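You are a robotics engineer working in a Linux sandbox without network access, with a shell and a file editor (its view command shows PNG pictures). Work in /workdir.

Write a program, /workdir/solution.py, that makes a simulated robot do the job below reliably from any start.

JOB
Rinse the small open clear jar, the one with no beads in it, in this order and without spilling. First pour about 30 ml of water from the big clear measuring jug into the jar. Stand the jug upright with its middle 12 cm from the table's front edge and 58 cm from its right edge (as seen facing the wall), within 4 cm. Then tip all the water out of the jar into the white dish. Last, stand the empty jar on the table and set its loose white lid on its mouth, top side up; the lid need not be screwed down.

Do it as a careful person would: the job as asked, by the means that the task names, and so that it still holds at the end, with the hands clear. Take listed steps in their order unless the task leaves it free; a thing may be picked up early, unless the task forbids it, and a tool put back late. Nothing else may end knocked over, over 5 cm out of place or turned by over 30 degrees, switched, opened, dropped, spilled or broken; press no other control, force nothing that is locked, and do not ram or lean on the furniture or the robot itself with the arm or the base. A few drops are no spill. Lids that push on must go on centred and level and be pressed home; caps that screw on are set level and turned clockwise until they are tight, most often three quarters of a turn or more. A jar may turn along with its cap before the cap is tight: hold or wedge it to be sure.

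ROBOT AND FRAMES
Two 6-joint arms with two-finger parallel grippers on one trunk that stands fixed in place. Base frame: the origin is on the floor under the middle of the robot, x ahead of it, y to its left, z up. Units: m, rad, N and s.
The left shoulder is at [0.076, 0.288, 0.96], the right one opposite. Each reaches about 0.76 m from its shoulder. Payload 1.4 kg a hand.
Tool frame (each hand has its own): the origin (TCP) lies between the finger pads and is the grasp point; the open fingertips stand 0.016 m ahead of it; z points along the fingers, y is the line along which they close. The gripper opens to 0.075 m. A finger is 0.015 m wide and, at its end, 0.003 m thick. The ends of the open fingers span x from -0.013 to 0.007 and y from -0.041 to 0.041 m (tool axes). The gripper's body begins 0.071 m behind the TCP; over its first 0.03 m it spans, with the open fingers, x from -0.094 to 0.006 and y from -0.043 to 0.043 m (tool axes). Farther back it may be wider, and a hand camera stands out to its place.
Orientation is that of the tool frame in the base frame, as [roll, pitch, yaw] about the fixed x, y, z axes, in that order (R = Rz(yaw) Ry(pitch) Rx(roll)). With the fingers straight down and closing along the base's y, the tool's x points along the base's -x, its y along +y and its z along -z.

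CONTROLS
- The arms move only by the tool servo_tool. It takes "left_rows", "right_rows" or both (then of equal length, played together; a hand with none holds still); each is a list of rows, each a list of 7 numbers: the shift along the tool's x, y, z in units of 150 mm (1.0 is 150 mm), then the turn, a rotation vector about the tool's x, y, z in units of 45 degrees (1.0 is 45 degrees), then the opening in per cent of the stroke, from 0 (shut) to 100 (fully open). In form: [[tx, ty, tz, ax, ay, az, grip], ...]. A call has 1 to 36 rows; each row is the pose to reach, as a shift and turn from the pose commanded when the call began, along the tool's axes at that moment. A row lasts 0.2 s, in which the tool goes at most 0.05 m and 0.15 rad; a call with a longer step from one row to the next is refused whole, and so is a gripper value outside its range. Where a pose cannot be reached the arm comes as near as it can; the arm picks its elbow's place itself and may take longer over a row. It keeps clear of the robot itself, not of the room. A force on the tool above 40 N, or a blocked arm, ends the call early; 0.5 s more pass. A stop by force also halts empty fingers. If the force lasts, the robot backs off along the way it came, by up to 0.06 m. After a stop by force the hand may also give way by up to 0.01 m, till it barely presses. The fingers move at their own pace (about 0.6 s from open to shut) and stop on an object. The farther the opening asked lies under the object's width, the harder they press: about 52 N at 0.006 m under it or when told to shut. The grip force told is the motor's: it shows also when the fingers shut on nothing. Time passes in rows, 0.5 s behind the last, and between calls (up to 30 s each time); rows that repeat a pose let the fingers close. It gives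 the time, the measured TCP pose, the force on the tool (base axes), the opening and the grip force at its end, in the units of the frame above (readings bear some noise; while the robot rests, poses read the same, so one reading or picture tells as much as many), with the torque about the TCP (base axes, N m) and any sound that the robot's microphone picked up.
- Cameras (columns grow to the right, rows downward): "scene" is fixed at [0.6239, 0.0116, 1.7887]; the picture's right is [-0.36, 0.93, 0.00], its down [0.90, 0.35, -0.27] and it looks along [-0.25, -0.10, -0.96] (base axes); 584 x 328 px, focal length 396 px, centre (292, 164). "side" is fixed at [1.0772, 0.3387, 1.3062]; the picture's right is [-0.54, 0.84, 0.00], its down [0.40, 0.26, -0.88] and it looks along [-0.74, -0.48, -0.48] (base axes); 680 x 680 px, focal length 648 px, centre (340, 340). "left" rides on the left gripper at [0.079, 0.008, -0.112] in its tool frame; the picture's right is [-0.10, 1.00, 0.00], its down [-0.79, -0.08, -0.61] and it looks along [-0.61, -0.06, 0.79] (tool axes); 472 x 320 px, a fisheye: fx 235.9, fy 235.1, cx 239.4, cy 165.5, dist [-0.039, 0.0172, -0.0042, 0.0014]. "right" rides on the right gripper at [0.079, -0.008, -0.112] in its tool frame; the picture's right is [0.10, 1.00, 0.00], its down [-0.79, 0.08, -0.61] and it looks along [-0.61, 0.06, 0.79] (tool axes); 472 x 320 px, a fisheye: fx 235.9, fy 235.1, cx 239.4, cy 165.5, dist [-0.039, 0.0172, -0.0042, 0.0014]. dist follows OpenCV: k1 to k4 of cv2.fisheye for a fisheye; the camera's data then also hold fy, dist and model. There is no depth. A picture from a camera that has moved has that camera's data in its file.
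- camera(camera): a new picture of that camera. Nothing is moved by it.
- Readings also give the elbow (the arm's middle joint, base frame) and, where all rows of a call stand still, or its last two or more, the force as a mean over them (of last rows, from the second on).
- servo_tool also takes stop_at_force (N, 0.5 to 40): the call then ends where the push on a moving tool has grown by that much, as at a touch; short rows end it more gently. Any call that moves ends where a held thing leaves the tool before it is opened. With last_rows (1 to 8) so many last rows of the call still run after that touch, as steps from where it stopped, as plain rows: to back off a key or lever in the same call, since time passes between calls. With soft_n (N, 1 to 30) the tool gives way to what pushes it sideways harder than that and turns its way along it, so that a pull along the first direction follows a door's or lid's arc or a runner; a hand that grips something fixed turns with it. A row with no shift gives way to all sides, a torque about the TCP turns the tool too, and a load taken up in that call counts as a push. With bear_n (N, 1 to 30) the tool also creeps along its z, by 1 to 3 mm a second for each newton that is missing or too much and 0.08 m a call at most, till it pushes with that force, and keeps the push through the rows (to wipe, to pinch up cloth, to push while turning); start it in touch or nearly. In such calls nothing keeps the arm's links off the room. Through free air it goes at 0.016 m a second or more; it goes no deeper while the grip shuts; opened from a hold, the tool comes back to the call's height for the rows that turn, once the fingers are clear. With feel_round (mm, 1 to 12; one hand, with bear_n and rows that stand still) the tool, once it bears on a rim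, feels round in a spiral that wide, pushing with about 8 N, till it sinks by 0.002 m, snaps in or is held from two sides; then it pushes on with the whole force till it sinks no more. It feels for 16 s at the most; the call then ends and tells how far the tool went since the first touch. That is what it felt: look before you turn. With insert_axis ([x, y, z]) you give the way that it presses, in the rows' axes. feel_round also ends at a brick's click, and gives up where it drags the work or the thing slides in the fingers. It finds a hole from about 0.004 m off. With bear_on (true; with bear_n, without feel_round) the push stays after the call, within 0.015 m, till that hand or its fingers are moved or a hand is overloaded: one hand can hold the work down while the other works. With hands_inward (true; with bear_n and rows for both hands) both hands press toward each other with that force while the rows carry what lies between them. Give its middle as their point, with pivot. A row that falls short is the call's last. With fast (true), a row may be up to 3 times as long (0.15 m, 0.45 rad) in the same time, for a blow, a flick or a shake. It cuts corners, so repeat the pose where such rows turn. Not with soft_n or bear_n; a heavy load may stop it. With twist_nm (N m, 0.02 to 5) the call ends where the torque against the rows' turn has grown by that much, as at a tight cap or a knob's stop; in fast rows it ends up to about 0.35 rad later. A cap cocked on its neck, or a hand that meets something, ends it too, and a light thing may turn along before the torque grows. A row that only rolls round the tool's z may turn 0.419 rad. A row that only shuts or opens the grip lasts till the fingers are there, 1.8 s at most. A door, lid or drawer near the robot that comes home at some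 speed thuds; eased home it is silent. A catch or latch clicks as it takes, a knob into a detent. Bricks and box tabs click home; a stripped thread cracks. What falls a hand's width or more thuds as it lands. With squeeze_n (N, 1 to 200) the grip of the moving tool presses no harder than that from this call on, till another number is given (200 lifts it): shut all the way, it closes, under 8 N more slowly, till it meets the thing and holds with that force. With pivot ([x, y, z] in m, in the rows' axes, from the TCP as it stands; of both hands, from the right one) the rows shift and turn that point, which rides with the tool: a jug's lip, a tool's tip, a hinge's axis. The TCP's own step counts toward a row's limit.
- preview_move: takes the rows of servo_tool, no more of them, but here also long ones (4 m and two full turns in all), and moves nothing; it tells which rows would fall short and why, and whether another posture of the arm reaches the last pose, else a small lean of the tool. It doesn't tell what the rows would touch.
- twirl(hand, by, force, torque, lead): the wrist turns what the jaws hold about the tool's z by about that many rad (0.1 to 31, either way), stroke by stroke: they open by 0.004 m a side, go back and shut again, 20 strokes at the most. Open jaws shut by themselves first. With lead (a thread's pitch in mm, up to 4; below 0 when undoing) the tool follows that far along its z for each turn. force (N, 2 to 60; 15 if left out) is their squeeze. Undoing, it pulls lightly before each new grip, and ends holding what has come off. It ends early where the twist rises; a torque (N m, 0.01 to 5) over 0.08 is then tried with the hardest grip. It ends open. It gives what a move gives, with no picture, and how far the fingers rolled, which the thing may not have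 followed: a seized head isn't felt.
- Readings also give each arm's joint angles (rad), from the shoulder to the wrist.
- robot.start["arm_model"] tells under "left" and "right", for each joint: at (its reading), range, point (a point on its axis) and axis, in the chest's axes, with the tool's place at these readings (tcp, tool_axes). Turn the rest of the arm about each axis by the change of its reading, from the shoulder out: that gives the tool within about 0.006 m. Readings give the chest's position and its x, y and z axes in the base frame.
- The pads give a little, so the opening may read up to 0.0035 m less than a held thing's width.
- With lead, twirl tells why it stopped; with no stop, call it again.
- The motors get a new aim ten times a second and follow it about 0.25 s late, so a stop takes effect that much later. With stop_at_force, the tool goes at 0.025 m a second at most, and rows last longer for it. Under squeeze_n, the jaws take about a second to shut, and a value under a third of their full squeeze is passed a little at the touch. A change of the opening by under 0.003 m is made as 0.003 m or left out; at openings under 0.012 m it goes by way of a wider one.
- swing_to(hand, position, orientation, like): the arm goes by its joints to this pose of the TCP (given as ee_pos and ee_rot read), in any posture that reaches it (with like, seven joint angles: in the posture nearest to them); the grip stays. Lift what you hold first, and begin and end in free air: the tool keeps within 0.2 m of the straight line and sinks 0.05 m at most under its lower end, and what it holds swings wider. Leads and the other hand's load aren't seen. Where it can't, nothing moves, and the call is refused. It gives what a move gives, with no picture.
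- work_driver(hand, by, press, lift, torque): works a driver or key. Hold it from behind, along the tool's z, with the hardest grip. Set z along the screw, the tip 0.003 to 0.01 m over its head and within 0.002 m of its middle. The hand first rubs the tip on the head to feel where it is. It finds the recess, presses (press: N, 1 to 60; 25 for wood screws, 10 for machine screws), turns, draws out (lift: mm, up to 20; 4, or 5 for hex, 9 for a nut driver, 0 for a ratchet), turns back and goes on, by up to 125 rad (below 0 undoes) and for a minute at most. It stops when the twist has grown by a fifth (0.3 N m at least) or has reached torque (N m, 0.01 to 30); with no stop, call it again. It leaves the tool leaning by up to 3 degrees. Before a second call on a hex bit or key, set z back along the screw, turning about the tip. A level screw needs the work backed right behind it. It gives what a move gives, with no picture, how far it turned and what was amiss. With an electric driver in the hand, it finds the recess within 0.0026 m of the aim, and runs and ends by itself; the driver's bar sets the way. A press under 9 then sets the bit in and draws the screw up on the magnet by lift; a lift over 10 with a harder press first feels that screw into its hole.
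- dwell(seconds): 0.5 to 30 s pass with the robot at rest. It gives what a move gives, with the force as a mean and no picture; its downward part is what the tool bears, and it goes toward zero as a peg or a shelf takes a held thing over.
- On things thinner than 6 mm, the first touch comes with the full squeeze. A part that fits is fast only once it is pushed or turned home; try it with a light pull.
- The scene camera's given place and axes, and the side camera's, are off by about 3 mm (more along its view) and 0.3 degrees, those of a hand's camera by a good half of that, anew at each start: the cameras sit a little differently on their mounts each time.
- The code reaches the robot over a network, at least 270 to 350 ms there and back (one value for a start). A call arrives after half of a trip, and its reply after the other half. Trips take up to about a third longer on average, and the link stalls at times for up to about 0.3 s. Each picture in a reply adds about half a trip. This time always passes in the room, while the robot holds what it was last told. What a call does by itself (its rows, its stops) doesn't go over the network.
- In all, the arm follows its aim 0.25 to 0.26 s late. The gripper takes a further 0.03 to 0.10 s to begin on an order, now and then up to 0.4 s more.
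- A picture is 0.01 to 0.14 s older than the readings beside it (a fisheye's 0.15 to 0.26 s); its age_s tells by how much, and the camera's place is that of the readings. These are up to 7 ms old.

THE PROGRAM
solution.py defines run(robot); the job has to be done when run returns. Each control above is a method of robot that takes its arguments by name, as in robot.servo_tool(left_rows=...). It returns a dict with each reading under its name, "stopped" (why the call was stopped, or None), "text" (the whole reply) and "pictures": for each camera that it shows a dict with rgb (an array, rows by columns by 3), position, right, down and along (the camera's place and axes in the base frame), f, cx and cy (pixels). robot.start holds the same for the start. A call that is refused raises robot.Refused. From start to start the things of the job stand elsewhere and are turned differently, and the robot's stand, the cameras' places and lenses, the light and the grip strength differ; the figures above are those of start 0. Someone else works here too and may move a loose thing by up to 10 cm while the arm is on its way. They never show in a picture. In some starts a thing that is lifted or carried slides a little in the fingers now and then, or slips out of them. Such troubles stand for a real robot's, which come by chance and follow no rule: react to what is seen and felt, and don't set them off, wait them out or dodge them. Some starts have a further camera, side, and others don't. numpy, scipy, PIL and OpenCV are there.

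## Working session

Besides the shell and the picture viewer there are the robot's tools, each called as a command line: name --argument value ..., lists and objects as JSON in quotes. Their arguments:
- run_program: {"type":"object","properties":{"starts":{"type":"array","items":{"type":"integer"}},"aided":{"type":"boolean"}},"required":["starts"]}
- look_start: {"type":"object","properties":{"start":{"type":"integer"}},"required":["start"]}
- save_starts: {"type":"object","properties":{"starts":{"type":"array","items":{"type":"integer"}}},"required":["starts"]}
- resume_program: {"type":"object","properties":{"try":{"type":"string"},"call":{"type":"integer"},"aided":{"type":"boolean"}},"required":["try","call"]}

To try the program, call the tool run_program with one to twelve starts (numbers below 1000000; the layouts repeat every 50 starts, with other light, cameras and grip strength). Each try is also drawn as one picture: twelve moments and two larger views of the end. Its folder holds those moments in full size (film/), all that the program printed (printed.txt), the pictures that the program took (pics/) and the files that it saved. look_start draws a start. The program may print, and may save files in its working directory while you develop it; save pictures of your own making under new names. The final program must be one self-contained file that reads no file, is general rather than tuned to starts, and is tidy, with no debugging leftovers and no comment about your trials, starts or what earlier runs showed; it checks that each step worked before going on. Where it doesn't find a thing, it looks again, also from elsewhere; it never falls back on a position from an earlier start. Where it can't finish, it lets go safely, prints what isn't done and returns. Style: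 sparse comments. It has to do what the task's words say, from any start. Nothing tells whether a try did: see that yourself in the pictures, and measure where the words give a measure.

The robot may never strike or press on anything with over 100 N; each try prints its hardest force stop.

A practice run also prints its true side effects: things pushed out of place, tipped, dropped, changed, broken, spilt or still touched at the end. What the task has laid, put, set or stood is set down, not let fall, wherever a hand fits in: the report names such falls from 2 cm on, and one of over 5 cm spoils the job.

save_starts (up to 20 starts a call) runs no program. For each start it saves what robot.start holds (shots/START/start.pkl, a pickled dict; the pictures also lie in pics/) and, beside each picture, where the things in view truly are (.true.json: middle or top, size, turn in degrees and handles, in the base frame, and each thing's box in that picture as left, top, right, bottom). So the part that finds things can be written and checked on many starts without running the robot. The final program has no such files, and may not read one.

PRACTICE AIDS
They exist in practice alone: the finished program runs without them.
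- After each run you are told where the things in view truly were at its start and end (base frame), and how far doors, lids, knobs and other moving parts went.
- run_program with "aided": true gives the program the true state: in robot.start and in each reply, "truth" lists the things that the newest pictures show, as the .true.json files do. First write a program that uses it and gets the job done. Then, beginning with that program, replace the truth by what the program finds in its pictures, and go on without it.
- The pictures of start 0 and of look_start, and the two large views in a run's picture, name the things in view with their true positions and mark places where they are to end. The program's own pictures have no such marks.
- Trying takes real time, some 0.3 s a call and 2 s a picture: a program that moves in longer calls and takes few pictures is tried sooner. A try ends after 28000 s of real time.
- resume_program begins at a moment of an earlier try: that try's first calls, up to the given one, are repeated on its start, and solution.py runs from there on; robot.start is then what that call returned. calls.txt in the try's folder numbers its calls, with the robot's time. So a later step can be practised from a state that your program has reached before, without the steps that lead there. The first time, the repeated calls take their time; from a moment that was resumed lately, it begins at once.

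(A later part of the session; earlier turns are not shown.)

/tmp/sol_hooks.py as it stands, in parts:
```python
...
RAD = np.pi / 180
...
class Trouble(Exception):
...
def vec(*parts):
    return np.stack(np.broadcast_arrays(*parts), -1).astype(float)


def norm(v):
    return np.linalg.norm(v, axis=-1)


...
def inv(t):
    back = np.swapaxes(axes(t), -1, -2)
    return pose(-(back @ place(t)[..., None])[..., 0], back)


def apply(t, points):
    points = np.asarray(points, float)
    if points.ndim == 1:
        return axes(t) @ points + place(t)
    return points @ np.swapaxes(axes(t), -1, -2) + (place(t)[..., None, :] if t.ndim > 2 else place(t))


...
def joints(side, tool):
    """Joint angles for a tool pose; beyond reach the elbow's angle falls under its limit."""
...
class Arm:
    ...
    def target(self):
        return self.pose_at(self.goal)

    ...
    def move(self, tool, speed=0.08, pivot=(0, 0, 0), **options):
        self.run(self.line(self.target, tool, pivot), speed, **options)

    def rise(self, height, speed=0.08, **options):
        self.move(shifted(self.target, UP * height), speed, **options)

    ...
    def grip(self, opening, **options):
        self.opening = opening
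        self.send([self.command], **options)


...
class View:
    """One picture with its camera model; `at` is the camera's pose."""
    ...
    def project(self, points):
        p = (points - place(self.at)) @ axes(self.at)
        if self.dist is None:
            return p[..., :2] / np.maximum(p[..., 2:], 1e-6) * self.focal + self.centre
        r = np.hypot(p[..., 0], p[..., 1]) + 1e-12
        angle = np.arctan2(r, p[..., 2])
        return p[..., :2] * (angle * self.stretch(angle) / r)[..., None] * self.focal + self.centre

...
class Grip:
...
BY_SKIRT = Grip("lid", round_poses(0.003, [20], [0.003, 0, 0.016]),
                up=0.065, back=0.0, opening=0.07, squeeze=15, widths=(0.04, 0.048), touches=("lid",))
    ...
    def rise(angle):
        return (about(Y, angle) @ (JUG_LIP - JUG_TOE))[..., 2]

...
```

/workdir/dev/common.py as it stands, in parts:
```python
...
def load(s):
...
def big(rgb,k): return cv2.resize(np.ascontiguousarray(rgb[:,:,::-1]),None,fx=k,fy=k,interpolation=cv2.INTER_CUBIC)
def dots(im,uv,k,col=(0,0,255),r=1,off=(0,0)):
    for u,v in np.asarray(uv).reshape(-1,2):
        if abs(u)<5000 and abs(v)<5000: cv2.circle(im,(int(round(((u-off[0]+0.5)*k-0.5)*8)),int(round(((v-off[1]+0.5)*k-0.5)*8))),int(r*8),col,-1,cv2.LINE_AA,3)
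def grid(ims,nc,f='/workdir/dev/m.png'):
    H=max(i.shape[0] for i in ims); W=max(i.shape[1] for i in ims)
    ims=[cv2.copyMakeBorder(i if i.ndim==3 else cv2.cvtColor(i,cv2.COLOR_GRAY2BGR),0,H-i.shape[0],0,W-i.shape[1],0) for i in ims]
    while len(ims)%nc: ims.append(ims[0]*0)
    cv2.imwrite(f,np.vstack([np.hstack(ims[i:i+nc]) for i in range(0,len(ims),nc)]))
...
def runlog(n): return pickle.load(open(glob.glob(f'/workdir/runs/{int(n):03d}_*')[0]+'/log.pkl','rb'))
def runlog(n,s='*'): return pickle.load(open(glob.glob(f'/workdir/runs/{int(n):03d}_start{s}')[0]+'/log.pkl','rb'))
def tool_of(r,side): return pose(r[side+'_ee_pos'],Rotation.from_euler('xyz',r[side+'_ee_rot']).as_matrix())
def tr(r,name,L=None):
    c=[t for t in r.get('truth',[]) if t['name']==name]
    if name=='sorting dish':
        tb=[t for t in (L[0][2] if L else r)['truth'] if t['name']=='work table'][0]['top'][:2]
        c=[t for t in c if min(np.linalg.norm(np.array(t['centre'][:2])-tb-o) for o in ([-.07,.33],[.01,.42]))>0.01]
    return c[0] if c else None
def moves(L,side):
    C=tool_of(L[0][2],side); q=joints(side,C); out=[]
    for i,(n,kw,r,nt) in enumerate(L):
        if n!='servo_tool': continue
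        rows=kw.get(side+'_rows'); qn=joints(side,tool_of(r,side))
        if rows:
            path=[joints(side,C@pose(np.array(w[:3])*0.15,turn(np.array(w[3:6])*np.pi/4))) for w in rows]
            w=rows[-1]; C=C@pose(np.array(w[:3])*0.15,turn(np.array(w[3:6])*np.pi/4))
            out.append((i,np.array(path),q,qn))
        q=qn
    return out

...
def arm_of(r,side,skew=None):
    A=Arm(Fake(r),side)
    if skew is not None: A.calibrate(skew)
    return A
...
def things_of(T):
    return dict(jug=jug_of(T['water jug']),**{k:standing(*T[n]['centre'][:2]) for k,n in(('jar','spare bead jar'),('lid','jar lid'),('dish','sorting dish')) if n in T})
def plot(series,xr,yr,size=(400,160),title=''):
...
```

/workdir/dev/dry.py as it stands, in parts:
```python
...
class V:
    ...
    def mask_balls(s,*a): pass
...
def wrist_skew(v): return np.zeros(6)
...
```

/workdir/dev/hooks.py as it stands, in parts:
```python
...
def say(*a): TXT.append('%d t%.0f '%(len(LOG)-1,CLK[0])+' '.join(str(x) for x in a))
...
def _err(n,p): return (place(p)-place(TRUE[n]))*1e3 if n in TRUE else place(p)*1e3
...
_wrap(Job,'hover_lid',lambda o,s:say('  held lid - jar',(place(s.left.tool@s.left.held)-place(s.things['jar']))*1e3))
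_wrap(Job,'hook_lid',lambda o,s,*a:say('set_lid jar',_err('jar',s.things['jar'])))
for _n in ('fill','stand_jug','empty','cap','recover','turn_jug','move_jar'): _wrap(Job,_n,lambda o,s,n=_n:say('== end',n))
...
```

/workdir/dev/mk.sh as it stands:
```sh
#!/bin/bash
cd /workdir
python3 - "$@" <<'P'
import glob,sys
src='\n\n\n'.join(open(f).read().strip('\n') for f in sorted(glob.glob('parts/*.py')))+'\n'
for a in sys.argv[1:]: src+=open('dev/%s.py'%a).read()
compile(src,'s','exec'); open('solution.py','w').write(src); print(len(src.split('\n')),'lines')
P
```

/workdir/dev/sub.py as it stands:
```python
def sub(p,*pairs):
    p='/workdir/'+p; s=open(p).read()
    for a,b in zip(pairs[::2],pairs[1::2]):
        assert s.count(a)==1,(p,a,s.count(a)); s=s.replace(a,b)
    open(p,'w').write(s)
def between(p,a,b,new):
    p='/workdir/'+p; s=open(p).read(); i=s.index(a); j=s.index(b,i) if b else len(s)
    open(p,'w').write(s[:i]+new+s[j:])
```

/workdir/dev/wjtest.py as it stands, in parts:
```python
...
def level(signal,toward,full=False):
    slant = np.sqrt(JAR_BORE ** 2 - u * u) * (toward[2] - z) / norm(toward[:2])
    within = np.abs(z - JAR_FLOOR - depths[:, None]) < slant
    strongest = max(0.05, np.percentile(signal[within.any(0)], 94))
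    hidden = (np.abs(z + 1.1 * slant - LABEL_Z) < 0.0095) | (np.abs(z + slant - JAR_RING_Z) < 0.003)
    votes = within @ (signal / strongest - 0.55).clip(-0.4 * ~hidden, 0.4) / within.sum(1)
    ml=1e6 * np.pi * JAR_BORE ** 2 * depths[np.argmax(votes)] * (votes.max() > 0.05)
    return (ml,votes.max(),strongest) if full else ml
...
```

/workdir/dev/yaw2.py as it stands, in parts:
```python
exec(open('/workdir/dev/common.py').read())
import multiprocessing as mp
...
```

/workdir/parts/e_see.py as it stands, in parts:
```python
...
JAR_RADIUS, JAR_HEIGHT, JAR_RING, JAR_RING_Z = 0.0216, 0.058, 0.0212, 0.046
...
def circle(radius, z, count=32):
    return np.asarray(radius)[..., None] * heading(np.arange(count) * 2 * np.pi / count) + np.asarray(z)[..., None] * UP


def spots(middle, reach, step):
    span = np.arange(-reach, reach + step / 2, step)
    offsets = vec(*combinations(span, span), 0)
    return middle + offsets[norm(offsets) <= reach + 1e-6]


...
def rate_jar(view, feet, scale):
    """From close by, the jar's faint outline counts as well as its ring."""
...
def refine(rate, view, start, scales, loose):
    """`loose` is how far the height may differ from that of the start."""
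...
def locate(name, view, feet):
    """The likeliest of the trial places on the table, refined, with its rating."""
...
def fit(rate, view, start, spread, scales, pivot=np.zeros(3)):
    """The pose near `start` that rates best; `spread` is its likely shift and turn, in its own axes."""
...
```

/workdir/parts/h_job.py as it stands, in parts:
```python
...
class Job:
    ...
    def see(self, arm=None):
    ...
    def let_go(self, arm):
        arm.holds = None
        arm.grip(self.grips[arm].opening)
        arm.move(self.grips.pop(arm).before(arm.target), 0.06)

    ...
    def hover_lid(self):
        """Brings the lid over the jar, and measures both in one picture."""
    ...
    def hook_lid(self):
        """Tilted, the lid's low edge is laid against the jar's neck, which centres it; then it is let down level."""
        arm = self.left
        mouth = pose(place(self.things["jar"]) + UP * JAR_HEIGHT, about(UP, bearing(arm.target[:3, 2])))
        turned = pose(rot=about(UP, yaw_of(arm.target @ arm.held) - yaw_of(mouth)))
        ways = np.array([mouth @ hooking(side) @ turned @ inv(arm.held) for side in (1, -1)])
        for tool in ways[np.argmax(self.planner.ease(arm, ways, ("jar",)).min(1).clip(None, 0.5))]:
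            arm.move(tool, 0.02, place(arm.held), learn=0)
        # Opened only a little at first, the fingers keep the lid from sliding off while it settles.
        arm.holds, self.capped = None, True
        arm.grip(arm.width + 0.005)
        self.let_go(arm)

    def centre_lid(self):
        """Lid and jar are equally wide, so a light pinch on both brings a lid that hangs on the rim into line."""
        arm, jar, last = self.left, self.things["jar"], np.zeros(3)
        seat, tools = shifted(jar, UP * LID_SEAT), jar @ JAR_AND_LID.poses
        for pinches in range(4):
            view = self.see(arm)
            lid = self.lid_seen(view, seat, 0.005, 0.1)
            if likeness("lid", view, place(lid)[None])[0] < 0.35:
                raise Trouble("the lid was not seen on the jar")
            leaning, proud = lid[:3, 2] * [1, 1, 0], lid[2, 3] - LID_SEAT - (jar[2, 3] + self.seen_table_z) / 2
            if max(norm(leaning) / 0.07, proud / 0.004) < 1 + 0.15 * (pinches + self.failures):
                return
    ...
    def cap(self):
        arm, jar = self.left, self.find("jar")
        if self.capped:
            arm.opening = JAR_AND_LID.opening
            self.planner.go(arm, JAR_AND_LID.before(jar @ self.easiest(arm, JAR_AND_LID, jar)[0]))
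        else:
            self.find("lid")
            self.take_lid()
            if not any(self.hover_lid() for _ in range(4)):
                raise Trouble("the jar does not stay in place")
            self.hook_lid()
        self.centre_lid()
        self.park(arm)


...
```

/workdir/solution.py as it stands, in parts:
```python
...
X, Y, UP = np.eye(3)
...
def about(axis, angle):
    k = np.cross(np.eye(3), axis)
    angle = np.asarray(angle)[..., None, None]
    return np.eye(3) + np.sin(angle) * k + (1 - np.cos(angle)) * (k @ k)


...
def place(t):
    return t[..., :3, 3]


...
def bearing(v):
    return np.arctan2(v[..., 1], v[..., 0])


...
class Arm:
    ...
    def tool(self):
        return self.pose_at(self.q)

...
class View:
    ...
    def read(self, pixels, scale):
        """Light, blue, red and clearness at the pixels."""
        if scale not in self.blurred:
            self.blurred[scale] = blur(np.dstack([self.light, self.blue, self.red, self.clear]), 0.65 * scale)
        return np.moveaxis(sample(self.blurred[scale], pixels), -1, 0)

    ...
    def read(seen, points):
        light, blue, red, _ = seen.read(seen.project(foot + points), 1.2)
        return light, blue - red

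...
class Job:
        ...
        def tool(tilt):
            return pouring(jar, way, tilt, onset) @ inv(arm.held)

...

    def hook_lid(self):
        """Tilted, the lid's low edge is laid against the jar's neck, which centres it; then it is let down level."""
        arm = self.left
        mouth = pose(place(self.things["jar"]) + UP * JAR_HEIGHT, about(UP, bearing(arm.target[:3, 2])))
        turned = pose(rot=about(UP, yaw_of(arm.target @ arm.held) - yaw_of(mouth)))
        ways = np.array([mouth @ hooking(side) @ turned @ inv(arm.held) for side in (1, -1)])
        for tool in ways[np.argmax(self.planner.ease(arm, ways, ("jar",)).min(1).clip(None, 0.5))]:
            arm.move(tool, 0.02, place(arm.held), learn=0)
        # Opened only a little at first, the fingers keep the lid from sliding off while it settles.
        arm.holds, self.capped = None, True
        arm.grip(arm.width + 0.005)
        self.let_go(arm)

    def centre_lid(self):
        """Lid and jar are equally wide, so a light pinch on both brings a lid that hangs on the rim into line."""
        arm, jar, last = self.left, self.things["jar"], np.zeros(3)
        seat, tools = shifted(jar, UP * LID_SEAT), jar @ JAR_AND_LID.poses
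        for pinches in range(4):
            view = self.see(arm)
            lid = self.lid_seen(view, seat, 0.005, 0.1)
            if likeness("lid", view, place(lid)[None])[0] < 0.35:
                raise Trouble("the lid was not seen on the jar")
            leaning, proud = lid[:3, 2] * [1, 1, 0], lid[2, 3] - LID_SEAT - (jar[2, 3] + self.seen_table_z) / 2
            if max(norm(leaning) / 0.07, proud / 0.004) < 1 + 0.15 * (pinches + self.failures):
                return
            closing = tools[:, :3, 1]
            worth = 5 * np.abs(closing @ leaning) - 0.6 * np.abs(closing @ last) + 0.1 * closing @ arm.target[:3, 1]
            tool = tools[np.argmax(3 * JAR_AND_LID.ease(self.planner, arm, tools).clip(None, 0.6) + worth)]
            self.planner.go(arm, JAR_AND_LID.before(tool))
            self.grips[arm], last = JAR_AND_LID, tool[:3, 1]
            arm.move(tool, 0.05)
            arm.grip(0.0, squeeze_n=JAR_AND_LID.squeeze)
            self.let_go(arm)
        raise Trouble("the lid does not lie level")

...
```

```bash
cd /workdir && cp old/clean_v4.py solution.py && cat > dev/hk1.py <<'P'
exec(open('/workdir/dev/common.py').read())
for f in sorted(glob.glob('/workdir/runs/04[125]*/log.pkl'))+sorted(glob.glob('/workdir/runs/03[78]*/log.pkl')):
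    L=pickle.load(open(f,'rb'))
    idx=[i for i,l in enumerate(L) if 'hook_lid' in l[3].get('where','')]
    if not idx or 'truth' not in L[0][2]: continue
    a=idx[0]; A=L[a][3]['arms']['left']; jar=place(L[a][3]['things']['jar']); held=A['held']
    R=about(UP,bearing(A['tool'][:3,2]))
    def true(i):
        j,l=tr(L[i][2],'spare bead jar'),tr(L[i][2],'jar lid')
        return (np.subtract(l['centre'],j['centre'])@R*1e3).round().astype(int).tolist() if j and l else None
    def est(i):
        arm=arm_of(L[i][2],'left',A['skew']); return ((place(arm.tool@held)-jar)@R*1e3).round(1).tolist()
    mv=[i for i in idx if L[i][0]=='servo_tool' and L[i][3]['arms']['left']['holds']]
    end=[i for i in range(idx[-1],len(L)) if L[i][0]=='camera'][0]
    n=sum('centre_lid' in l[3].get('where','') and l[0]=='camera' for l in L)
    j0,j1=tr(L[a-1][2],'spare bead jar'),tr(L[end][2],'spare bead jar')
    print(f.split('/')[3],'hover',true(a-1),est(a-2),'lat',[est(i)[1] for i in mv],'last',est(mv[-1]),'end',true(end),'jar',j0 and j1 and (np.subtract(j1['centre'],j0['centre'])@R*1e3).round().astype(int).tolist()[:2],n)
P
python3 dev/hk1.py | sed 's/, /,/g; s/_start/_/'
```

```text
041_113 hover [-3,-6,59] [-2.2,-7.7,80.8] lat [-3.6,1.4,1.4,0.4,0.1,-1.8] last [4.6,-1.8,56.5] end [0,0,29] jar [3,1] 1
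041_114 hover [-1,1,54] [-0.5,0.7,76.9] lat [4.1,2.1,1.4,-1.3,-1.0,-0.6] last [1.1,-0.6,52.1] end [0,0,29] jar [1,-1] 1
041_115 hover [-4,-6,58] [-0.3,-6.8,76.1] lat [-7.9,-4.4,-4.4,0.4,0.5,0.2] last [3.3,0.2,53.3] end [0,0,29] jar [0,0] 1
041_116 hover [-2,-1,53] [0.4,0.7,70.2] lat [0.7,2.8,3.2,-4.4,-2.9,-1.7] last [2.6,-1.7,52.3] end [0,0,29] jar [0,-1] 1
041_117 hover [0,-4,58] [-1.2,-4.6,79.9] lat [-3.1,-1.7,-1.5,3.1,1.0,2.1] last [1.8,2.1,52.8] end [0,0,29] jar [2,1] 1
041_118 hover [3,-2,56] [2.2,-2.9,78.9] lat [-2.6,-2.1,-1.8,2.6,2.4,1.7] last [5.0,1.7,56.7] end [0,0,29] jar [5,1] 1
041_121 hover [-4,3,56] [-5.2,5.4,78.9] lat [3.4,1.2,1.7,-2.0,-2.4,-3.0] last [2.9,-3.0,53.1] end [0,0,29] jar [4,-3] 1
041_122 hover [-1,4,53] [-2.7,5.0,75.5] lat [2.6,1.4,0.3,-2.0,-1.6,-1.2] last [3.1,-1.2,52.9] end [0,0,29] jar [3,0] 1
041_123 hover [4,1,54] [1.9,-0.8,77.8] lat [-2.8,-1.7,-2.1,-0.3,0.5,1.1] last [1.9,1.1,52.8] end [0,0,29] jar [4,3] 1
041_124 hover [1,-4,57] [1.8,-3.0,77.3] lat [2.8,3.1,3.3,-0.8,-0.5,-0.3] last [3.4,-0.3,54.6] end [0,0,29] jar [2,0] 1
042_126 hover [-1,-3,58] [0.2,-4.7,78.9] lat [-2.7,0.6,0.4,0.2,0.5,0.8] last [3.1,0.8,54.9] end [0,2,32] jar [2,1] 2
042_127 hover [1,3,55] [0.1,3.4,77.2] lat [2.1,2.5,1.3,-2.5,-1.0,-1.9] last [2.6,-1.9,53.3] end [0,0,29] jar [3,-1] 1
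042_128 hover [-1,-5,53] [-2.0,-3.4,75.2] lat [-0.7,1.2,2.7,-1.7,-1.9,-0.4] last [3.8,-0.4,56.5] end [0,0,29] jar [4,-1] 1
042_129 hover [2,-1,58] [1.6,-2.2,81.3] lat [-1.6,0.6,0.7,-3.2,-2.7,-3.7] last [1.8,-3.7,53.2] end [0,0,29] jar [4,0] 1
042_130 hover [-2,-2,52] [-4.2,-3.2,76.8] lat [-2.7,-1.7,-2.0,2.2,1.4,1.7] last [3.1,1.7,54.4] end [0,0,29] jar [6,2] 1
042_131 hover [-1,-6,54] [-1.6,-8.8,77.1] lat [-5.3,-2.3,-2.3,2.5,2.4,1.1] last [4.6,1.1,57.6] end [0,0,29] jar [5,3] 1
042_132 hover [-3,-4,55] [-2.5,-0.9,76.8] lat [1.3,2.7,2.2,-0.2,-1.9,-1.8] last [3.1,-1.8,56.2] end [0,0,29] jar [3,-1] 1
042_133 hover [1,2,61] [2.4,0.4,82.6] lat [-2.8,-2.2,-2.7,0.9,0.3,0.4] last [4.9,0.4,56.9] end [0,0,29] jar [2,4] 1
042_134 hover [2,1,54] [1.6,2.3,75.0] lat [2.4,2.7,2.8,-1.9,-1.9,-1.8] last [3.7,-1.8,53.6] end [0,0,29] jar [3,-1] 1
042_135 hover [0,1,53] [-0.5,-1.8,76.4] lat [-1.6,-1.2,-1.7,1.5,1.6,1.5] last [3.8,1.5,54.9] end [0,0,29] jar [3,2] 1
042_169 hover [1,-1,51] [-0.5,-2.7,74.7] lat [-2.7,-2.2,-2.4,1.9,1.7,1.8] last [2.5,1.8,53.5] end [0,0,29] jar [4,3] 1
042_175 hover [3,-2,54] [2.8,-0.1,75.1] lat [3.5,3.0,3.0,-0.4,-0.9,-0.8] last [3.5,-0.8,55.5] end [-2,-3,32] jar [5,1] 2
045_136 hover [1,2,54] [1.7,3.0,77.1] lat [2.2,0.9,0.6,-2.3,-2.3,-2.4] last [1.7,-2.4,52.8] end [0,0,29] jar [1,-3] 1
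045_137 hover [6,2,50] [5.4,-0.5,71.9] lat [-2.1,1.2,0.9,-4.5,-4.2,-3.7] last [2.5,-3.7,54.5] end [0,0,29] jar [2,1] 1
045_138 hover [3,-6,57] [0.7,-7.6,83.1] lat [-3.8,-2.0,-1.8,1.9,3.2,2.9] last [3.0,2.9,55.5] end [0,0,29] jar [5,2] 1
045_139 hover [0,0,51] [-1.0,1.7,74.2] lat [2.1,2.8,1.9,-0.4,-1.2,-1.8] last [1.7,-1.8,53.4] end [0,0,29] jar [2,-3] 1
045_140 hover [5,1,55] [4.8,-1.3,77.5] lat [-4.4,-3.3,-3.3,-0.2,-0.3,-0.4] last [3.4,-0.4,53.6] end [0,0,29] jar [4,1] 1
045_141 hover [2,-2,59] [-1.0,-3.0,84.3] lat [-2.9,-2.0,-2.2,1.1,1.2,0.6] last [2.8,0.6,54.6] end [0,0,29] jar [5,3] 1
045_142 hover [-5,6,55] [-5.4,7.6,77.6] lat [4.9,1.2,1.5,-2.4,-2.8,-2.8] last [3.6,-2.8,54.8] end [0,0,29] jar [2,-2] 1
045_143 hover [2,3,54] [2.3,1.2,75.6] lat [0.4,-1.4,-1.8,2.3,2.7,2.1] last [3.0,2.1,52.6] end [0,0,29] jar [3,1] 1
045_144 hover [0,-2,50] [-0.9,0.6,73.4] lat [0.8,1.8,1.9,-1.9,-2.0,-2.2] last [2.5,-2.2,56.0] end [0,0,29] jar [4,-2] 1
045_146 hover [3,2,53] [3.4,3.0,75.1] lat [3.1,2.9,2.8,2.9,2.6,2.4] last [2.5,2.4,53.9] end [0,0,29] jar [2,1] 1
045_184 hover [-1,4,56] [0.3,6.4,76.2] lat [3.8,1.2,1.5,-2.8,-2.6,-1.9] last [2.6,-1.9,55.7] end [-2,-3,32] jar [3,1] 2
037_37 hover [2,2,56] [1.3,0.3,77.9] lat [-3.6,-2.6,-2.3,1.9,2.1,1.0] last [5.2,1.0,56.4] end [-1,1,32] jar [6,2] 2
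037_38 hover [2,-8,58] [1.1,-9.1,82.1] lat [-5.0,-2.2,-2.6,2.2,2.3,2.5] last [2.3,2.5,53.9] end [0,0,29] jar [3,1] 3
037_39 hover [-4,-1,53] [-4.9,-0.7,75.5] lat [-0.4,1.0,1.6,-1.5,-1.9,-0.8] last [3.5,-0.8,53.4] end [0,0,29] jar [3,0] 1
037_40 hover [1,6,57] [0.7,8.1,80.0] lat [1.5,-2.1,-2.0,1.4,0.6,0.8] last [0.8,0.8,52.7] end [0,0,29] jar [1,0] 1
037_41 hover [-1,3,53] [-2.7,4.4,77.2] lat [4.2,2.1,2.4,-1.0,-0.8,-0.9] last [2.7,-0.9,56.0] end [0,0,29] jar [4,-1] 2
037_42 hover [1,-4,54] [0.1,-2.2,75.8] lat [3.7,3.1,3.2,-1.0,-0.8,0.1] last [4.6,0.1,57.4] end [-4,-1,33] jar [7,-2] 2
037_43 hover [1,4,57] [0.3,6.0,79.3] lat [4.6,1.7,1.4,-1.5,-2.4,-2.6] last [0.3,-2.6,53.6] end [0,0,29] jar [1,-2] 1
037_45 hover [1,-4,57] [1.4,-1.2,79.9] lat [-0.6,-0.4,-0.9,-1.1,3.6,3.8] last [5.9,3.8,57.6] end [0,0,29] jar [4,-1] 1
037_47 hover [3,-4,57] [2.4,-5.4,79.9] lat [-2.2,2.3,2.4,2.1,0.3,-0.6] last [5.8,-0.6,57.9] end [0,0,29] jar [6,1] 1
037_48 hover [3,-2,57] [3.7,-3.3,78.2] lat [-2.4,-2.3,-2.1,1.3,2.3,1.0] last [3.5,1.0,56.1] end [0,0,29] jar [2,0] 1
037_49 hover [1,1,52] [-0.6,2.6,73.9] lat [2.5,2.8,2.7,-2.5,-0.9,-2.5] last [2.8,-2.5,52.1] end [0,0,29] jar [3,-3] 1
038_70 hover [-1,-6,51] [-5.2,-7.6,78.5] lat [-4.3,-1.3,-1.6,2.6,1.8,1.5] last [6.7,1.5,57.5] end [0,0,29] jar [8,2] 7
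038_78 hover [1,-3,54] [-0.3,-4.5,76.8] lat [-3.9,-1.0,-1.6,0.7,1.3,-0.9] last [5.5,-0.9,57.1] end [0,0,29] jar [4,1] 1
038_79 hover [2,-2,58] [2.1,-3.4,80.1] lat [-6.1,-3.1,-2.7,0.5,0.7,0.7] last [3.1,0.7,53.4] end [0,0,29] jar [2,2] 1
038_81 hover [3,6,58] [3.0,3.7,80.3] lat [1.5,1.2,1.3,-1.2,-3.7,-3.3] last [4.2,-3.3,57.2] end [0,0,29] jar [3,1] 1
038_89 hover [1,-2,49] [3.5,-3.1,68.6] lat [-3.2,-3.3,-3.1,0.1,0.2,1.8] last [4.1,1.8,56.3] end [2,1,32] jar [0,0] 2
038_98 hover [2,0,58] [0.7,-2.9,82.7] lat [-1.8,-2.2,-2.5,1.4,1.4,1.2] last [2.4,1.2,54.6] end [0,0,29] jar [3,2] 1
```

```bash
cd /workdir && cat > dev/files.py <<'P'
exec(open('/workdir/dev/common.py').read())
_L=runlog(52,308); MOUNT={s:inv(tool_of(_L[0][2],s))@View(_L[0][2]['pictures'][s]).at for s in('left','right')}
def pic(f):
    p=json.load(open(f[:-4]+'.json')); p['rgb']=cv2.imread(f)[:,:,::-1].copy(); return p
def fview(f,skew=None,width=0.0):
    side='left' if 'left' in os.path.basename(f) else 'right'; p=pic(f)
    A=arm_of(_L[0][2],side,skew); A.reading=View(p).at@inv(MOUNT[side]); A.q=joints(side,A.reading); A.width=width
    return View(p,A),A
def fskew(d,side): return wrist_skew([fview(f)[0] for f in sorted(glob.glob(d+f'/pics/*_{side}.png'))[1:4]])
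P
cat > dev/hk2.py <<'P'
exec(open('/workdir/dev/files.py').read())
d='/workdir/runs/054_start396'; sk=fskew(d,'left'); print(sk/RAD)
v,A=fview(d+'/pics/176_left.png',sk,0.044)
held=inv(BY_SKIRT.poses[0]); lid,s=fit(rate_lid_edges,v,A.tool@held,np.array([.003]*3+[.04,.04,0]),(3.,2.,1.)); A.held=inv(A.tool)@lid; A.holds='lid'
v.mask_balls(apply(A.tool,A.load[:,:3]),A.load[:,3]); jar,sc=locate('jar',v,spots(vec(.497,.139,.76),.024,.003))
R=about(UP,bearing(A.tool[:3,2])); print('hover',(place(lid)-jar)@R*1e3,jar,s,sc,'true',np.array([6,1,76])@R)
ims=[]
for r,t in ((55,[6,1,76]),(56,[-5,-3,64]),(57,[-8,-2,58])):
    f=sorted(glob.glob(f'/workdir/runs/0{r}_start396/pics/*left.png'))[-1]
    v,B=fview(f,sk,0.044); B.held=A.held; B.holds='lid'
    v.mask_balls(apply(B.tool,B.load[:,:3]),B.load[:,3])
    feet=spots(jar,0.014,0.002); foot,sc=refine(rate_jar,v,feet[np.argmax(rate_jar(v,feet,2.0))],(2.0,1.0),0.001)
    print(r,(place(B.tool@B.held)-foot)@R*1e3,sc,'true',np.array(t)@R,locate('jar',v,feet))
    im=big(v.rgb,4); im[cv2.resize(v.clear,None,fx=4,fy=4)<0.5]//=2; dots(im,v.project(foot+circle(JAR_RING,JAR_RING_Z)),4); ims.append(im[150:800,700:1200])
grid(ims,3)
P
python3 dev/hk2.py; cat dev/lids.sh
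```

```text
[ 0.      0.      0.     -5.0761 -1.146   1.7676]
hover [ 6.1412  2.5629 74.5306] [0.4972 0.1355 0.7621] 0.5418228245836503 0.4738317260476375 true [ 5.3467  2.9005 76.    ]
55 [ 6.1217  2.6423 74.6095] 0.4677176852678434 true [ 5.3467  2.9005 76.    ] (array([0.4969, 0.1355, 0.7622]), 0.46763710014643867)
56 [ 0.6721 -6.0666 64.4997] 0.25144633444652303 true [-3.7496 -4.4655 64.    ] (array([0.5023, 0.1337, 0.7584]), 0.29085469357340993)
57 [-2.1633 -5.6336 57.8764] 0.2472507327525157 true [-6.9117 -4.4976 58.    ] (array([0.5071, 0.1319, 0.7572]), 0.2863122487406039)
for d in runs/0$1_*; do echo -n "${d##*start}: "; sed -n '/set_lid/,$p' $d/log.txt | grep lid_seen | sed 's/.*lid_seen \(\[[0-9., ]*\]\).*tilt \([0-9.]*\) z \([0-9.-]*\) like \([0-9.]*\)/\1 \2deg z\3 L\4/; s/(.true., array(//; s/  */ /g; s/ {}//' | tr '\n' '|'; echo; done
```

View /workdir/dev/m.png

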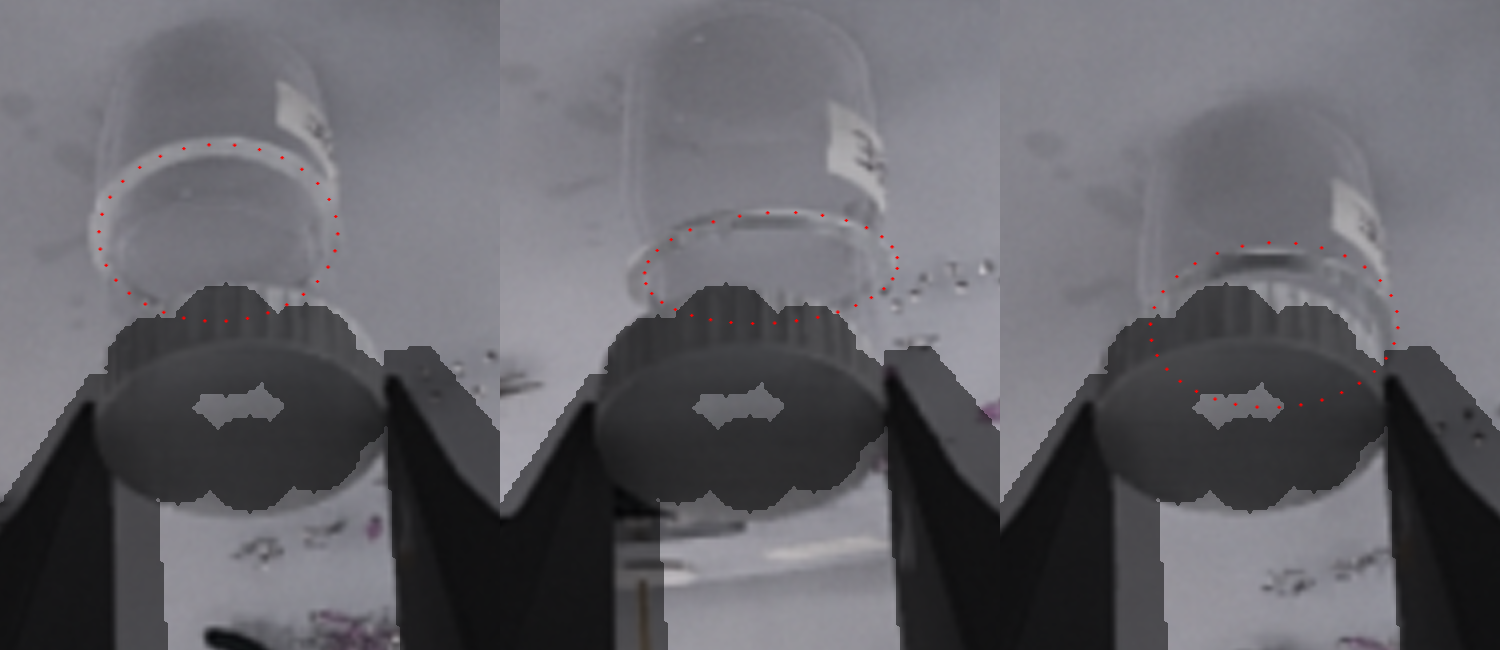

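```bash
cd /workdir && cat > dev/hk3.py <<'P'
exec(open('/workdir/dev/common.py').read())
rows=[]
for f in sorted(glob.glob('/workdir/runs/04[125]*/log.pkl'))+sorted(glob.glob('/workdir/runs/03[78]*/log.pkl')):
    L=pickle.load(open(f,'rb'))
    idx=[i for i,l in enumerate(L) if 'hook_lid' in l[3].get('where','')]
    if not idx or 'truth' not in L[0][2]: continue
    a=idx[0]; A=L[a][3]['arms']['left']; jar=place(L[a][3]['things']['jar']); held=A['held']
    R=about(UP,bearing(A['tool'][:3,2]))
    est=lambda i:(place(L[i+1][3]['arms']['left']['tool']@held)-jar)@R*1e3
    mv=[i for i in idx if L[i][0]=='servo_tool' and L[i][3]['arms']['left']['holds']][:6]
    j,l=tr(L[a-1][2],'spare bead jar'),tr(L[a-1][2],'jar lid'); h=np.subtract(l['centre'],j['centre'])@R*1e3
    end=[i for i in range(idx[-1],len(L)) if L[i][0]=='camera'][0]
    j1,l1=tr(L[end][2],'spare bead jar'),tr(L[end][2],'jar lid')
    e=(np.subtract(l1['centre'],j1['centre'])@R*1e3).round().astype(int).tolist()
    dq=[(L[i][3]['arms']['left']['goal'][0]-L[i-1][3]['arms']['left']['goal'][0])/RAD for i in mv]
    rows.append((abs(est(mv[3])[1]),'%s vis%+.1f hov%+.1f lat %s z %.1f/%.1f jar %s %s dq %s b%+.2f'%(f.split('/')[3].replace('_start','_'),est(a-2)[1]-h[1],est(a-2)[1],' '.join('%+.1f'%est(i)[1] for i in mv[1:]),est(mv[3])[2],est(mv[-1])[2],(np.subtract(j1['centre'],j['centre'])@R*1e3).round().astype(int).tolist()[:2],'' if e==[0,0,29] else e,' '.join('%+.1f'%x for x in dq[1:4]),A['bias'][0]/RAD)))
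for r in sorted(rows): print(r[1].replace(', ',','))
P
python3 dev/hk3.py; sed -n '/def go/,/^    def /p' parts/f_plan.py
```

```text
037_40 vis+0.7 hov+6.7 lat -0.7 -0.6 -0.0 -0.9 -0.6 z 61.4/52.7 jar [1,0]  dq -1.1 +0.0 +0.1 b-0.08
042_134 vis-0.5 hov+0.4 lat +0.8 +0.9 +0.0 +0.0 +0.1 z 63.3/53.6 jar [3,-1]  dq +0.3 +0.0 -0.0 b+0.05
045_138 vis+0.4 hov-5.8 lat -0.2 +0.1 +0.0 +1.3 +1.0 z 61.2/55.5 jar [5,2]  dq -0.5 +0.0 +0.3 b+0.01
037_37 vis-0.0 hov+2.3 lat -0.7 -0.4 -0.1 +0.1 -0.9 z 62.3/56.4 jar [6,2] [-1,1,32] dq -0.7 +0.0 +0.2 b-0.06
041_114 vis-1.3 hov-0.5 lat +1.0 +0.2 -0.1 +0.2 +0.6 z 60.5/52.1 jar [1,-1]  dq +2.9 +0.0 -0.8 b+0.21
045_144 vis+0.9 hov-1.4 lat -0.2 -0.1 +0.2 -0.0 -0.2 z 64.8/56.0 jar [4,-2]  dq +0.7 +0.0 -0.1 b+0.01
037_38 vis+0.6 hov-7.2 lat -0.4 -0.7 +0.3 +0.4 +0.6 z 61.3/53.9 jar [3,1]  dq -0.5 -0.0 +0.3 b+0.02
037_43 vis-0.3 hov+4.2 lat -0.1 +0.1 +0.3 -0.6 -0.7 z 61.1/53.6 jar [1,-2]  dq +0.3 +0.0 -0.1 b-0.02
045_143 vis+0.2 hov+3.1 lat +0.5 +0.1 +0.4 +0.8 +0.3 z 61.4/52.6 jar [3,1]  dq -1.5 +0.0 +0.4 b-0.02
042_135 vis-0.8 hov+0.1 lat +0.7 -0.3 -0.4 -0.3 -0.4 z 63.4/54.9 jar [3,2]  dq -1.2 +0.0 +0.3 b-0.01
042_169 vis-0.6 hov-1.2 lat -0.7 -0.9 +0.4 +0.2 +0.3 z 62.0/53.5 jar [4,3]  dq -2.0 +0.0 +0.5 b+0.00
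041_121 vis+0.5 hov+3.9 lat -0.4 +0.2 -0.5 -0.9 -1.5 z 61.9/53.1 jar [4,-3]  dq +1.9 +0.0 -0.5 b-0.05
038_81 vis-0.3 hov+5.7 lat -0.8 -0.7 -0.5 -1.7 -1.2 z 64.4/57.2 jar [3,1]  dq +0.3 +0.0 -0.1 b-0.17
042_131 vis-0.6 hov-6.9 lat -0.3 -0.8 +0.5 +0.5 -0.9 z 64.1/57.6 jar [5,3]  dq +0.0 +0.0 +0.1 b-0.00
042_130 vis+0.4 hov-1.6 lat -0.2 -0.5 +0.6 -0.2 +0.1 z 61.2/54.4 jar [6,2]  dq -1.5 +0.0 +0.4 b+0.05
038_98 vis-1.1 hov-0.9 lat -0.2 -0.5 -0.6 -0.6 -0.8 z 61.1/54.6 jar [3,2]  dq -0.3 +0.0 +0.1 b-0.04
045_141 vis+0.2 hov-1.3 lat -0.3 -0.5 -0.6 -0.5 -1.1 z 61.4/54.6 jar [5,3]  dq -1.0 +0.0 +0.3 b-0.13
037_39 vis-0.7 hov-1.5 lat +0.3 +0.8 -0.7 -1.1 +0.0 z 63.4/53.4 jar [3,0]  dq +4.8 -0.0 -1.1 b-0.09
037_48 vis+0.3 hov-1.3 lat -0.3 -0.1 -0.7 +0.3 -1.0 z 61.9/56.1 jar [2,0]  dq -0.3 -0.0 +0.1 b-0.06
041_118 vis+1.2 hov-0.9 lat -0.2 -0.1 +0.7 +0.5 -0.2 z 62.6/56.7 jar [5,1]  dq -0.7 +0.0 +0.2 b+0.08
045_142 vis-0.2 hov+5.9 lat -0.5 -0.2 -0.7 -1.1 -1.0 z 61.6/54.8 jar [2,-2]  dq +0.5 -0.0 -0.2 b-0.05
041_122 vis-0.7 hov+3.7 lat +0.2 -0.9 -0.7 -0.3 +0.0 z 61.4/52.9 jar [3,0]  dq +3.4 +0.0 -0.9 b+0.01
038_78 vis-0.2 hov-3.0 lat +0.5 -0.1 -0.8 -0.3 -2.4 z 62.9/57.1 jar [4,1]  dq -1.6 -0.0 +0.5 b-0.01
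042_128 vis+1.0 hov-4.3 lat +0.3 +1.8 -0.8 -1.0 +0.5 z 63.9/56.5 jar [4,-1]  dq +5.7 +0.0 -1.3 b+0.03
041_124 vis-0.7 hov-4.7 lat +1.5 +1.8 +0.8 +1.1 +1.3 z 62.6/54.6 jar [2,0]  dq +1.9 +0.0 -0.4 b+0.15
045_136 vis-0.6 hov+1.6 lat -0.5 -0.8 -0.9 -0.9 -0.9 z 61.1/52.8 jar [1,-3]  dq +0.4 +0.0 -0.1 b+0.05
042_133 vis+0.2 hov+2.2 lat -0.4 -1.0 -0.9 -1.4 -1.4 z 62.3/56.9 jar [2,4]  dq -1.6 +0.0 +0.5 b-0.17
037_41 vis-0.3 hov+2.5 lat +0.2 +0.8 +0.9 +1.1 +1.1 z 64.3/56.0 jar [4,-1]  dq +0.4 +0.0 -0.1 b+0.02
037_42 vis-0.2 hov-4.1 lat +1.1 +1.3 +1.0 +1.1 +2.1 z 62.4/57.4 jar [7,-2] [-4,-1,33] dq +0.5 -0.0 -0.1 b+0.13
045_146 vis-0.8 hov+1.1 lat +1.0 +0.9 +1.0 +1.1 +1.1 z 63.3/53.9 jar [2,1]  dq +0.2 +0.0 -0.0 b-0.06
045_184 vis+0.5 hov+4.5 lat -0.6 +0.2 -1.0 -0.8 +0.0 z 63.5/55.7 jar [3,1] [-2,-3,32] dq +0.3 -0.0 -0.1 b-0.09
042_175 vis+0.1 hov-1.6 lat +1.6 +1.6 +1.0 +0.5 +0.6 z 60.4/55.5 jar [5,1] [-2,-3,32] dq +1.1 +0.0 -0.3 b+0.16
042_127 vis-0.6 hov+2.0 lat +1.2 +0.6 -1.1 +0.4 -0.5 z 62.0/53.3 jar [3,-1]  dq +2.5 +0.0 -0.6 b+0.08
038_70 vis-0.5 hov-6.2 lat +0.2 -0.2 +1.2 +0.3 -0.0 z 62.5/57.5 jar [8,2]  dq -1.5 +0.0 +0.6 b+0.00
037_49 vis+0.6 hov+1.2 lat +1.5 +1.4 -1.2 +0.5 -1.2 z 61.6/52.1 jar [3,-3]  dq +3.9 +0.0 -0.9 b+0.05
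045_139 vis+0.1 hov+0.1 lat +1.2 +1.4 +1.2 +0.4 -0.2 z 61.6/53.4 jar [2,-3]  dq +0.6 +0.0 -0.1 b+0.09
038_79 vis+0.5 hov-1.6 lat -1.3 -1.4 -1.2 -1.1 -1.1 z 62.0/53.4 jar [2,2]  dq -0.3 +0.0 +0.2 b-0.19
042_132 vis+0.8 hov-2.9 lat +0.7 +0.3 +1.2 +0.2 +0.2 z 65.7/56.2 jar [3,-1]  dq +0.9 +0.0 -0.1 b-0.02
042_129 vis+0.5 hov-0.4 lat -1.1 -0.6 -1.4 -0.9 -1.9 z 61.8/53.2 jar [4,0]  dq +0.7 +0.0 -0.1 b-0.17
041_113 vis+0.5 hov-5.9 lat +0.1 -0.2 -1.5 -1.8 -3.7 z 61.8/56.5 jar [3,1]  dq +0.2 +0.0 +0.1 b-0.15
038_89 vis+0.4 hov-1.5 lat -1.7 -1.5 -1.5 -1.4 +0.2 z 64.1/56.3 jar [0,0] [2,1,32] dq -1.9 +0.0 +0.5 b+0.01
041_115 vis+0.9 hov-4.9 lat -2.5 -2.4 -1.6 -1.4 -1.8 z 61.4/53.3 jar [0,0]  dq -0.0 +0.0 +0.2 b-0.15
041_117 vis+1.3 hov-3.2 lat -0.2 -0.1 +1.7 -0.4 +0.6 z 59.9/52.8 jar [2,1]  dq -1.7 +0.0 +0.5 b-0.01
042_126 vis-0.1 hov-2.6 lat -1.4 -1.7 -1.9 -1.5 -1.3 z 62.2/54.9 jar [2,1] [0,2,32] dq +0.4 +0.0 +0.1 b-0.12
045_140 vis-0.4 hov+0.5 lat -1.6 -2.6 -2.0 -2.1 -2.1 z 62.7/53.6 jar [4,1]  dq -0.8 +0.0 +0.3 b-0.18
041_123 vis+0.2 hov+0.9 lat -0.0 -0.4 -2.0 -1.2 -0.7 z 61.6/52.8 jar [4,3]  dq -1.8 +0.0 +0.5 b-0.09
037_47 vis+0.2 hov-3.6 lat +4.1 +4.0 +2.2 -1.5 -2.5 z 62.6/57.9 jar [6,1]  dq +0.0 +0.0 +0.1 b-0.09
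037_45 vis+0.9 hov-3.1 lat -2.2 -2.2 -2.4 +1.8 +1.9 z 61.9/57.6 jar [4,-1]  dq -0.0 +0.0 +0.0 b+0.17
045_137 vis-0.4 hov+1.5 lat -0.8 -1.0 -2.5 -2.2 -1.7 z 61.6/54.5 jar [2,1]  dq +0.7 +0.0 -0.0 b-0.16
041_116 vis+0.3 hov-0.7 lat +1.4 +1.8 -3.0 -1.5 -0.3 z 60.1/52.3 jar [0,-1]  dq +3.9 +0.0 -0.8 b-0.07
    def go(self, arm, goal, skip=()):
        path, ease = self.route(arm, goal, skip)
        if ease < -1e-6:
            raise Trouble("no free way for the %s arm" % arm.side)
        arm.run(path, 0.09 if arm.holds else 0.18)
```

```bash
cd /workdir && python3 - <<'P'
exec(open('/workdir/dev/sub.py').read())
sub('parts/h_job.py',
'''        """Tilted, the lid's low edge is laid against the jar's neck, which centres it; then it is let down level."""
''','''        """Tilted, the lid's low edge is laid against the jar's neck, which centres it; then it is let down level.
        Gives how far the lid has stayed from its seat."""
''',
'''            arm.move(tool, 0.02, place(arm.held), learn=0)
        # Opened only a little at first, the fingers keep the lid from sliding off while it settles.
        arm.holds, self.capped = None, True
        arm.grip(arm.width + 0.005)
        self.let_go(arm)
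''','''            arm.move(tool, 0.02, place(arm.held), learn=0)
        return norm(place(arm.tool @ arm.held) - place(arm.target @ arm.held))

    def seat_lid(self):
        """A lid that rides on the rim may tip off when it is let go, so it is lifted and set anew."""
        arm = self.left
        for attempt in range(4):
            if not any(self.hover_lid() for _ in range(4)):
                raise Trouble("the jar does not stay in place")
            if self.hook_lid() < 0.004 + 0.0006 * (attempt + self.failures):
                # Opened only a little at first, the fingers keep the lid from sliding off while it settles.
                arm.holds, self.capped = None, True
                arm.grip(arm.width + 0.005)
                return self.let_go(arm)
            arm.rise(0.02, 0.03)
        raise Trouble("the lid does not sink onto the jar")
''',
'''            if not any(self.hover_lid() for _ in range(4)):
                raise Trouble("the jar does not stay in place")
            self.hook_lid()
        self.centre_lid()''','''            self.seat_lid()
        self.centre_lid()''')
sub('dev/hooks.py',"say('set_lid jar',_err('jar',s.things['jar']))","say('set_lid jar',_err('jar',s.things['jar']),'miss %.1f'%(o*1e3),(place(s.left.tool@s.left.held)-place(s.left.target@s.left.held))@about(UP,bearing(s.left.tool[:3,2]))*1e3)")
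P
cat > dev/lidonly.py <<'P'

_hk=Job.hook_lid
def _h(s):
    o=_hk(s); s.see(s.left)
    if TRUE: say('HOOKED true',(place(TRUE['lid'])-place(TRUE['jar']))@about(UP,bearing(s.left.tool[:3,2]))*1e3,TRUE['lid_tilt'],TRUE['jar_tilt'])
    return o
Job.hook_lid=_h
Job.fill=Job.stand_jug=Job.empty=Job.check_jug=lambda s:None
P
bash dev/mk.sh; export OMP_NUM_THREADS=1; timeout 500 python3 dev/dry.py 33 2>&1 | tail -4; bash dev/mk.sh hooks lidonly
```

```text
1613 lines
33 t330 p50 cpu3 jarl rim jug jarl lid []
1712 lines
```

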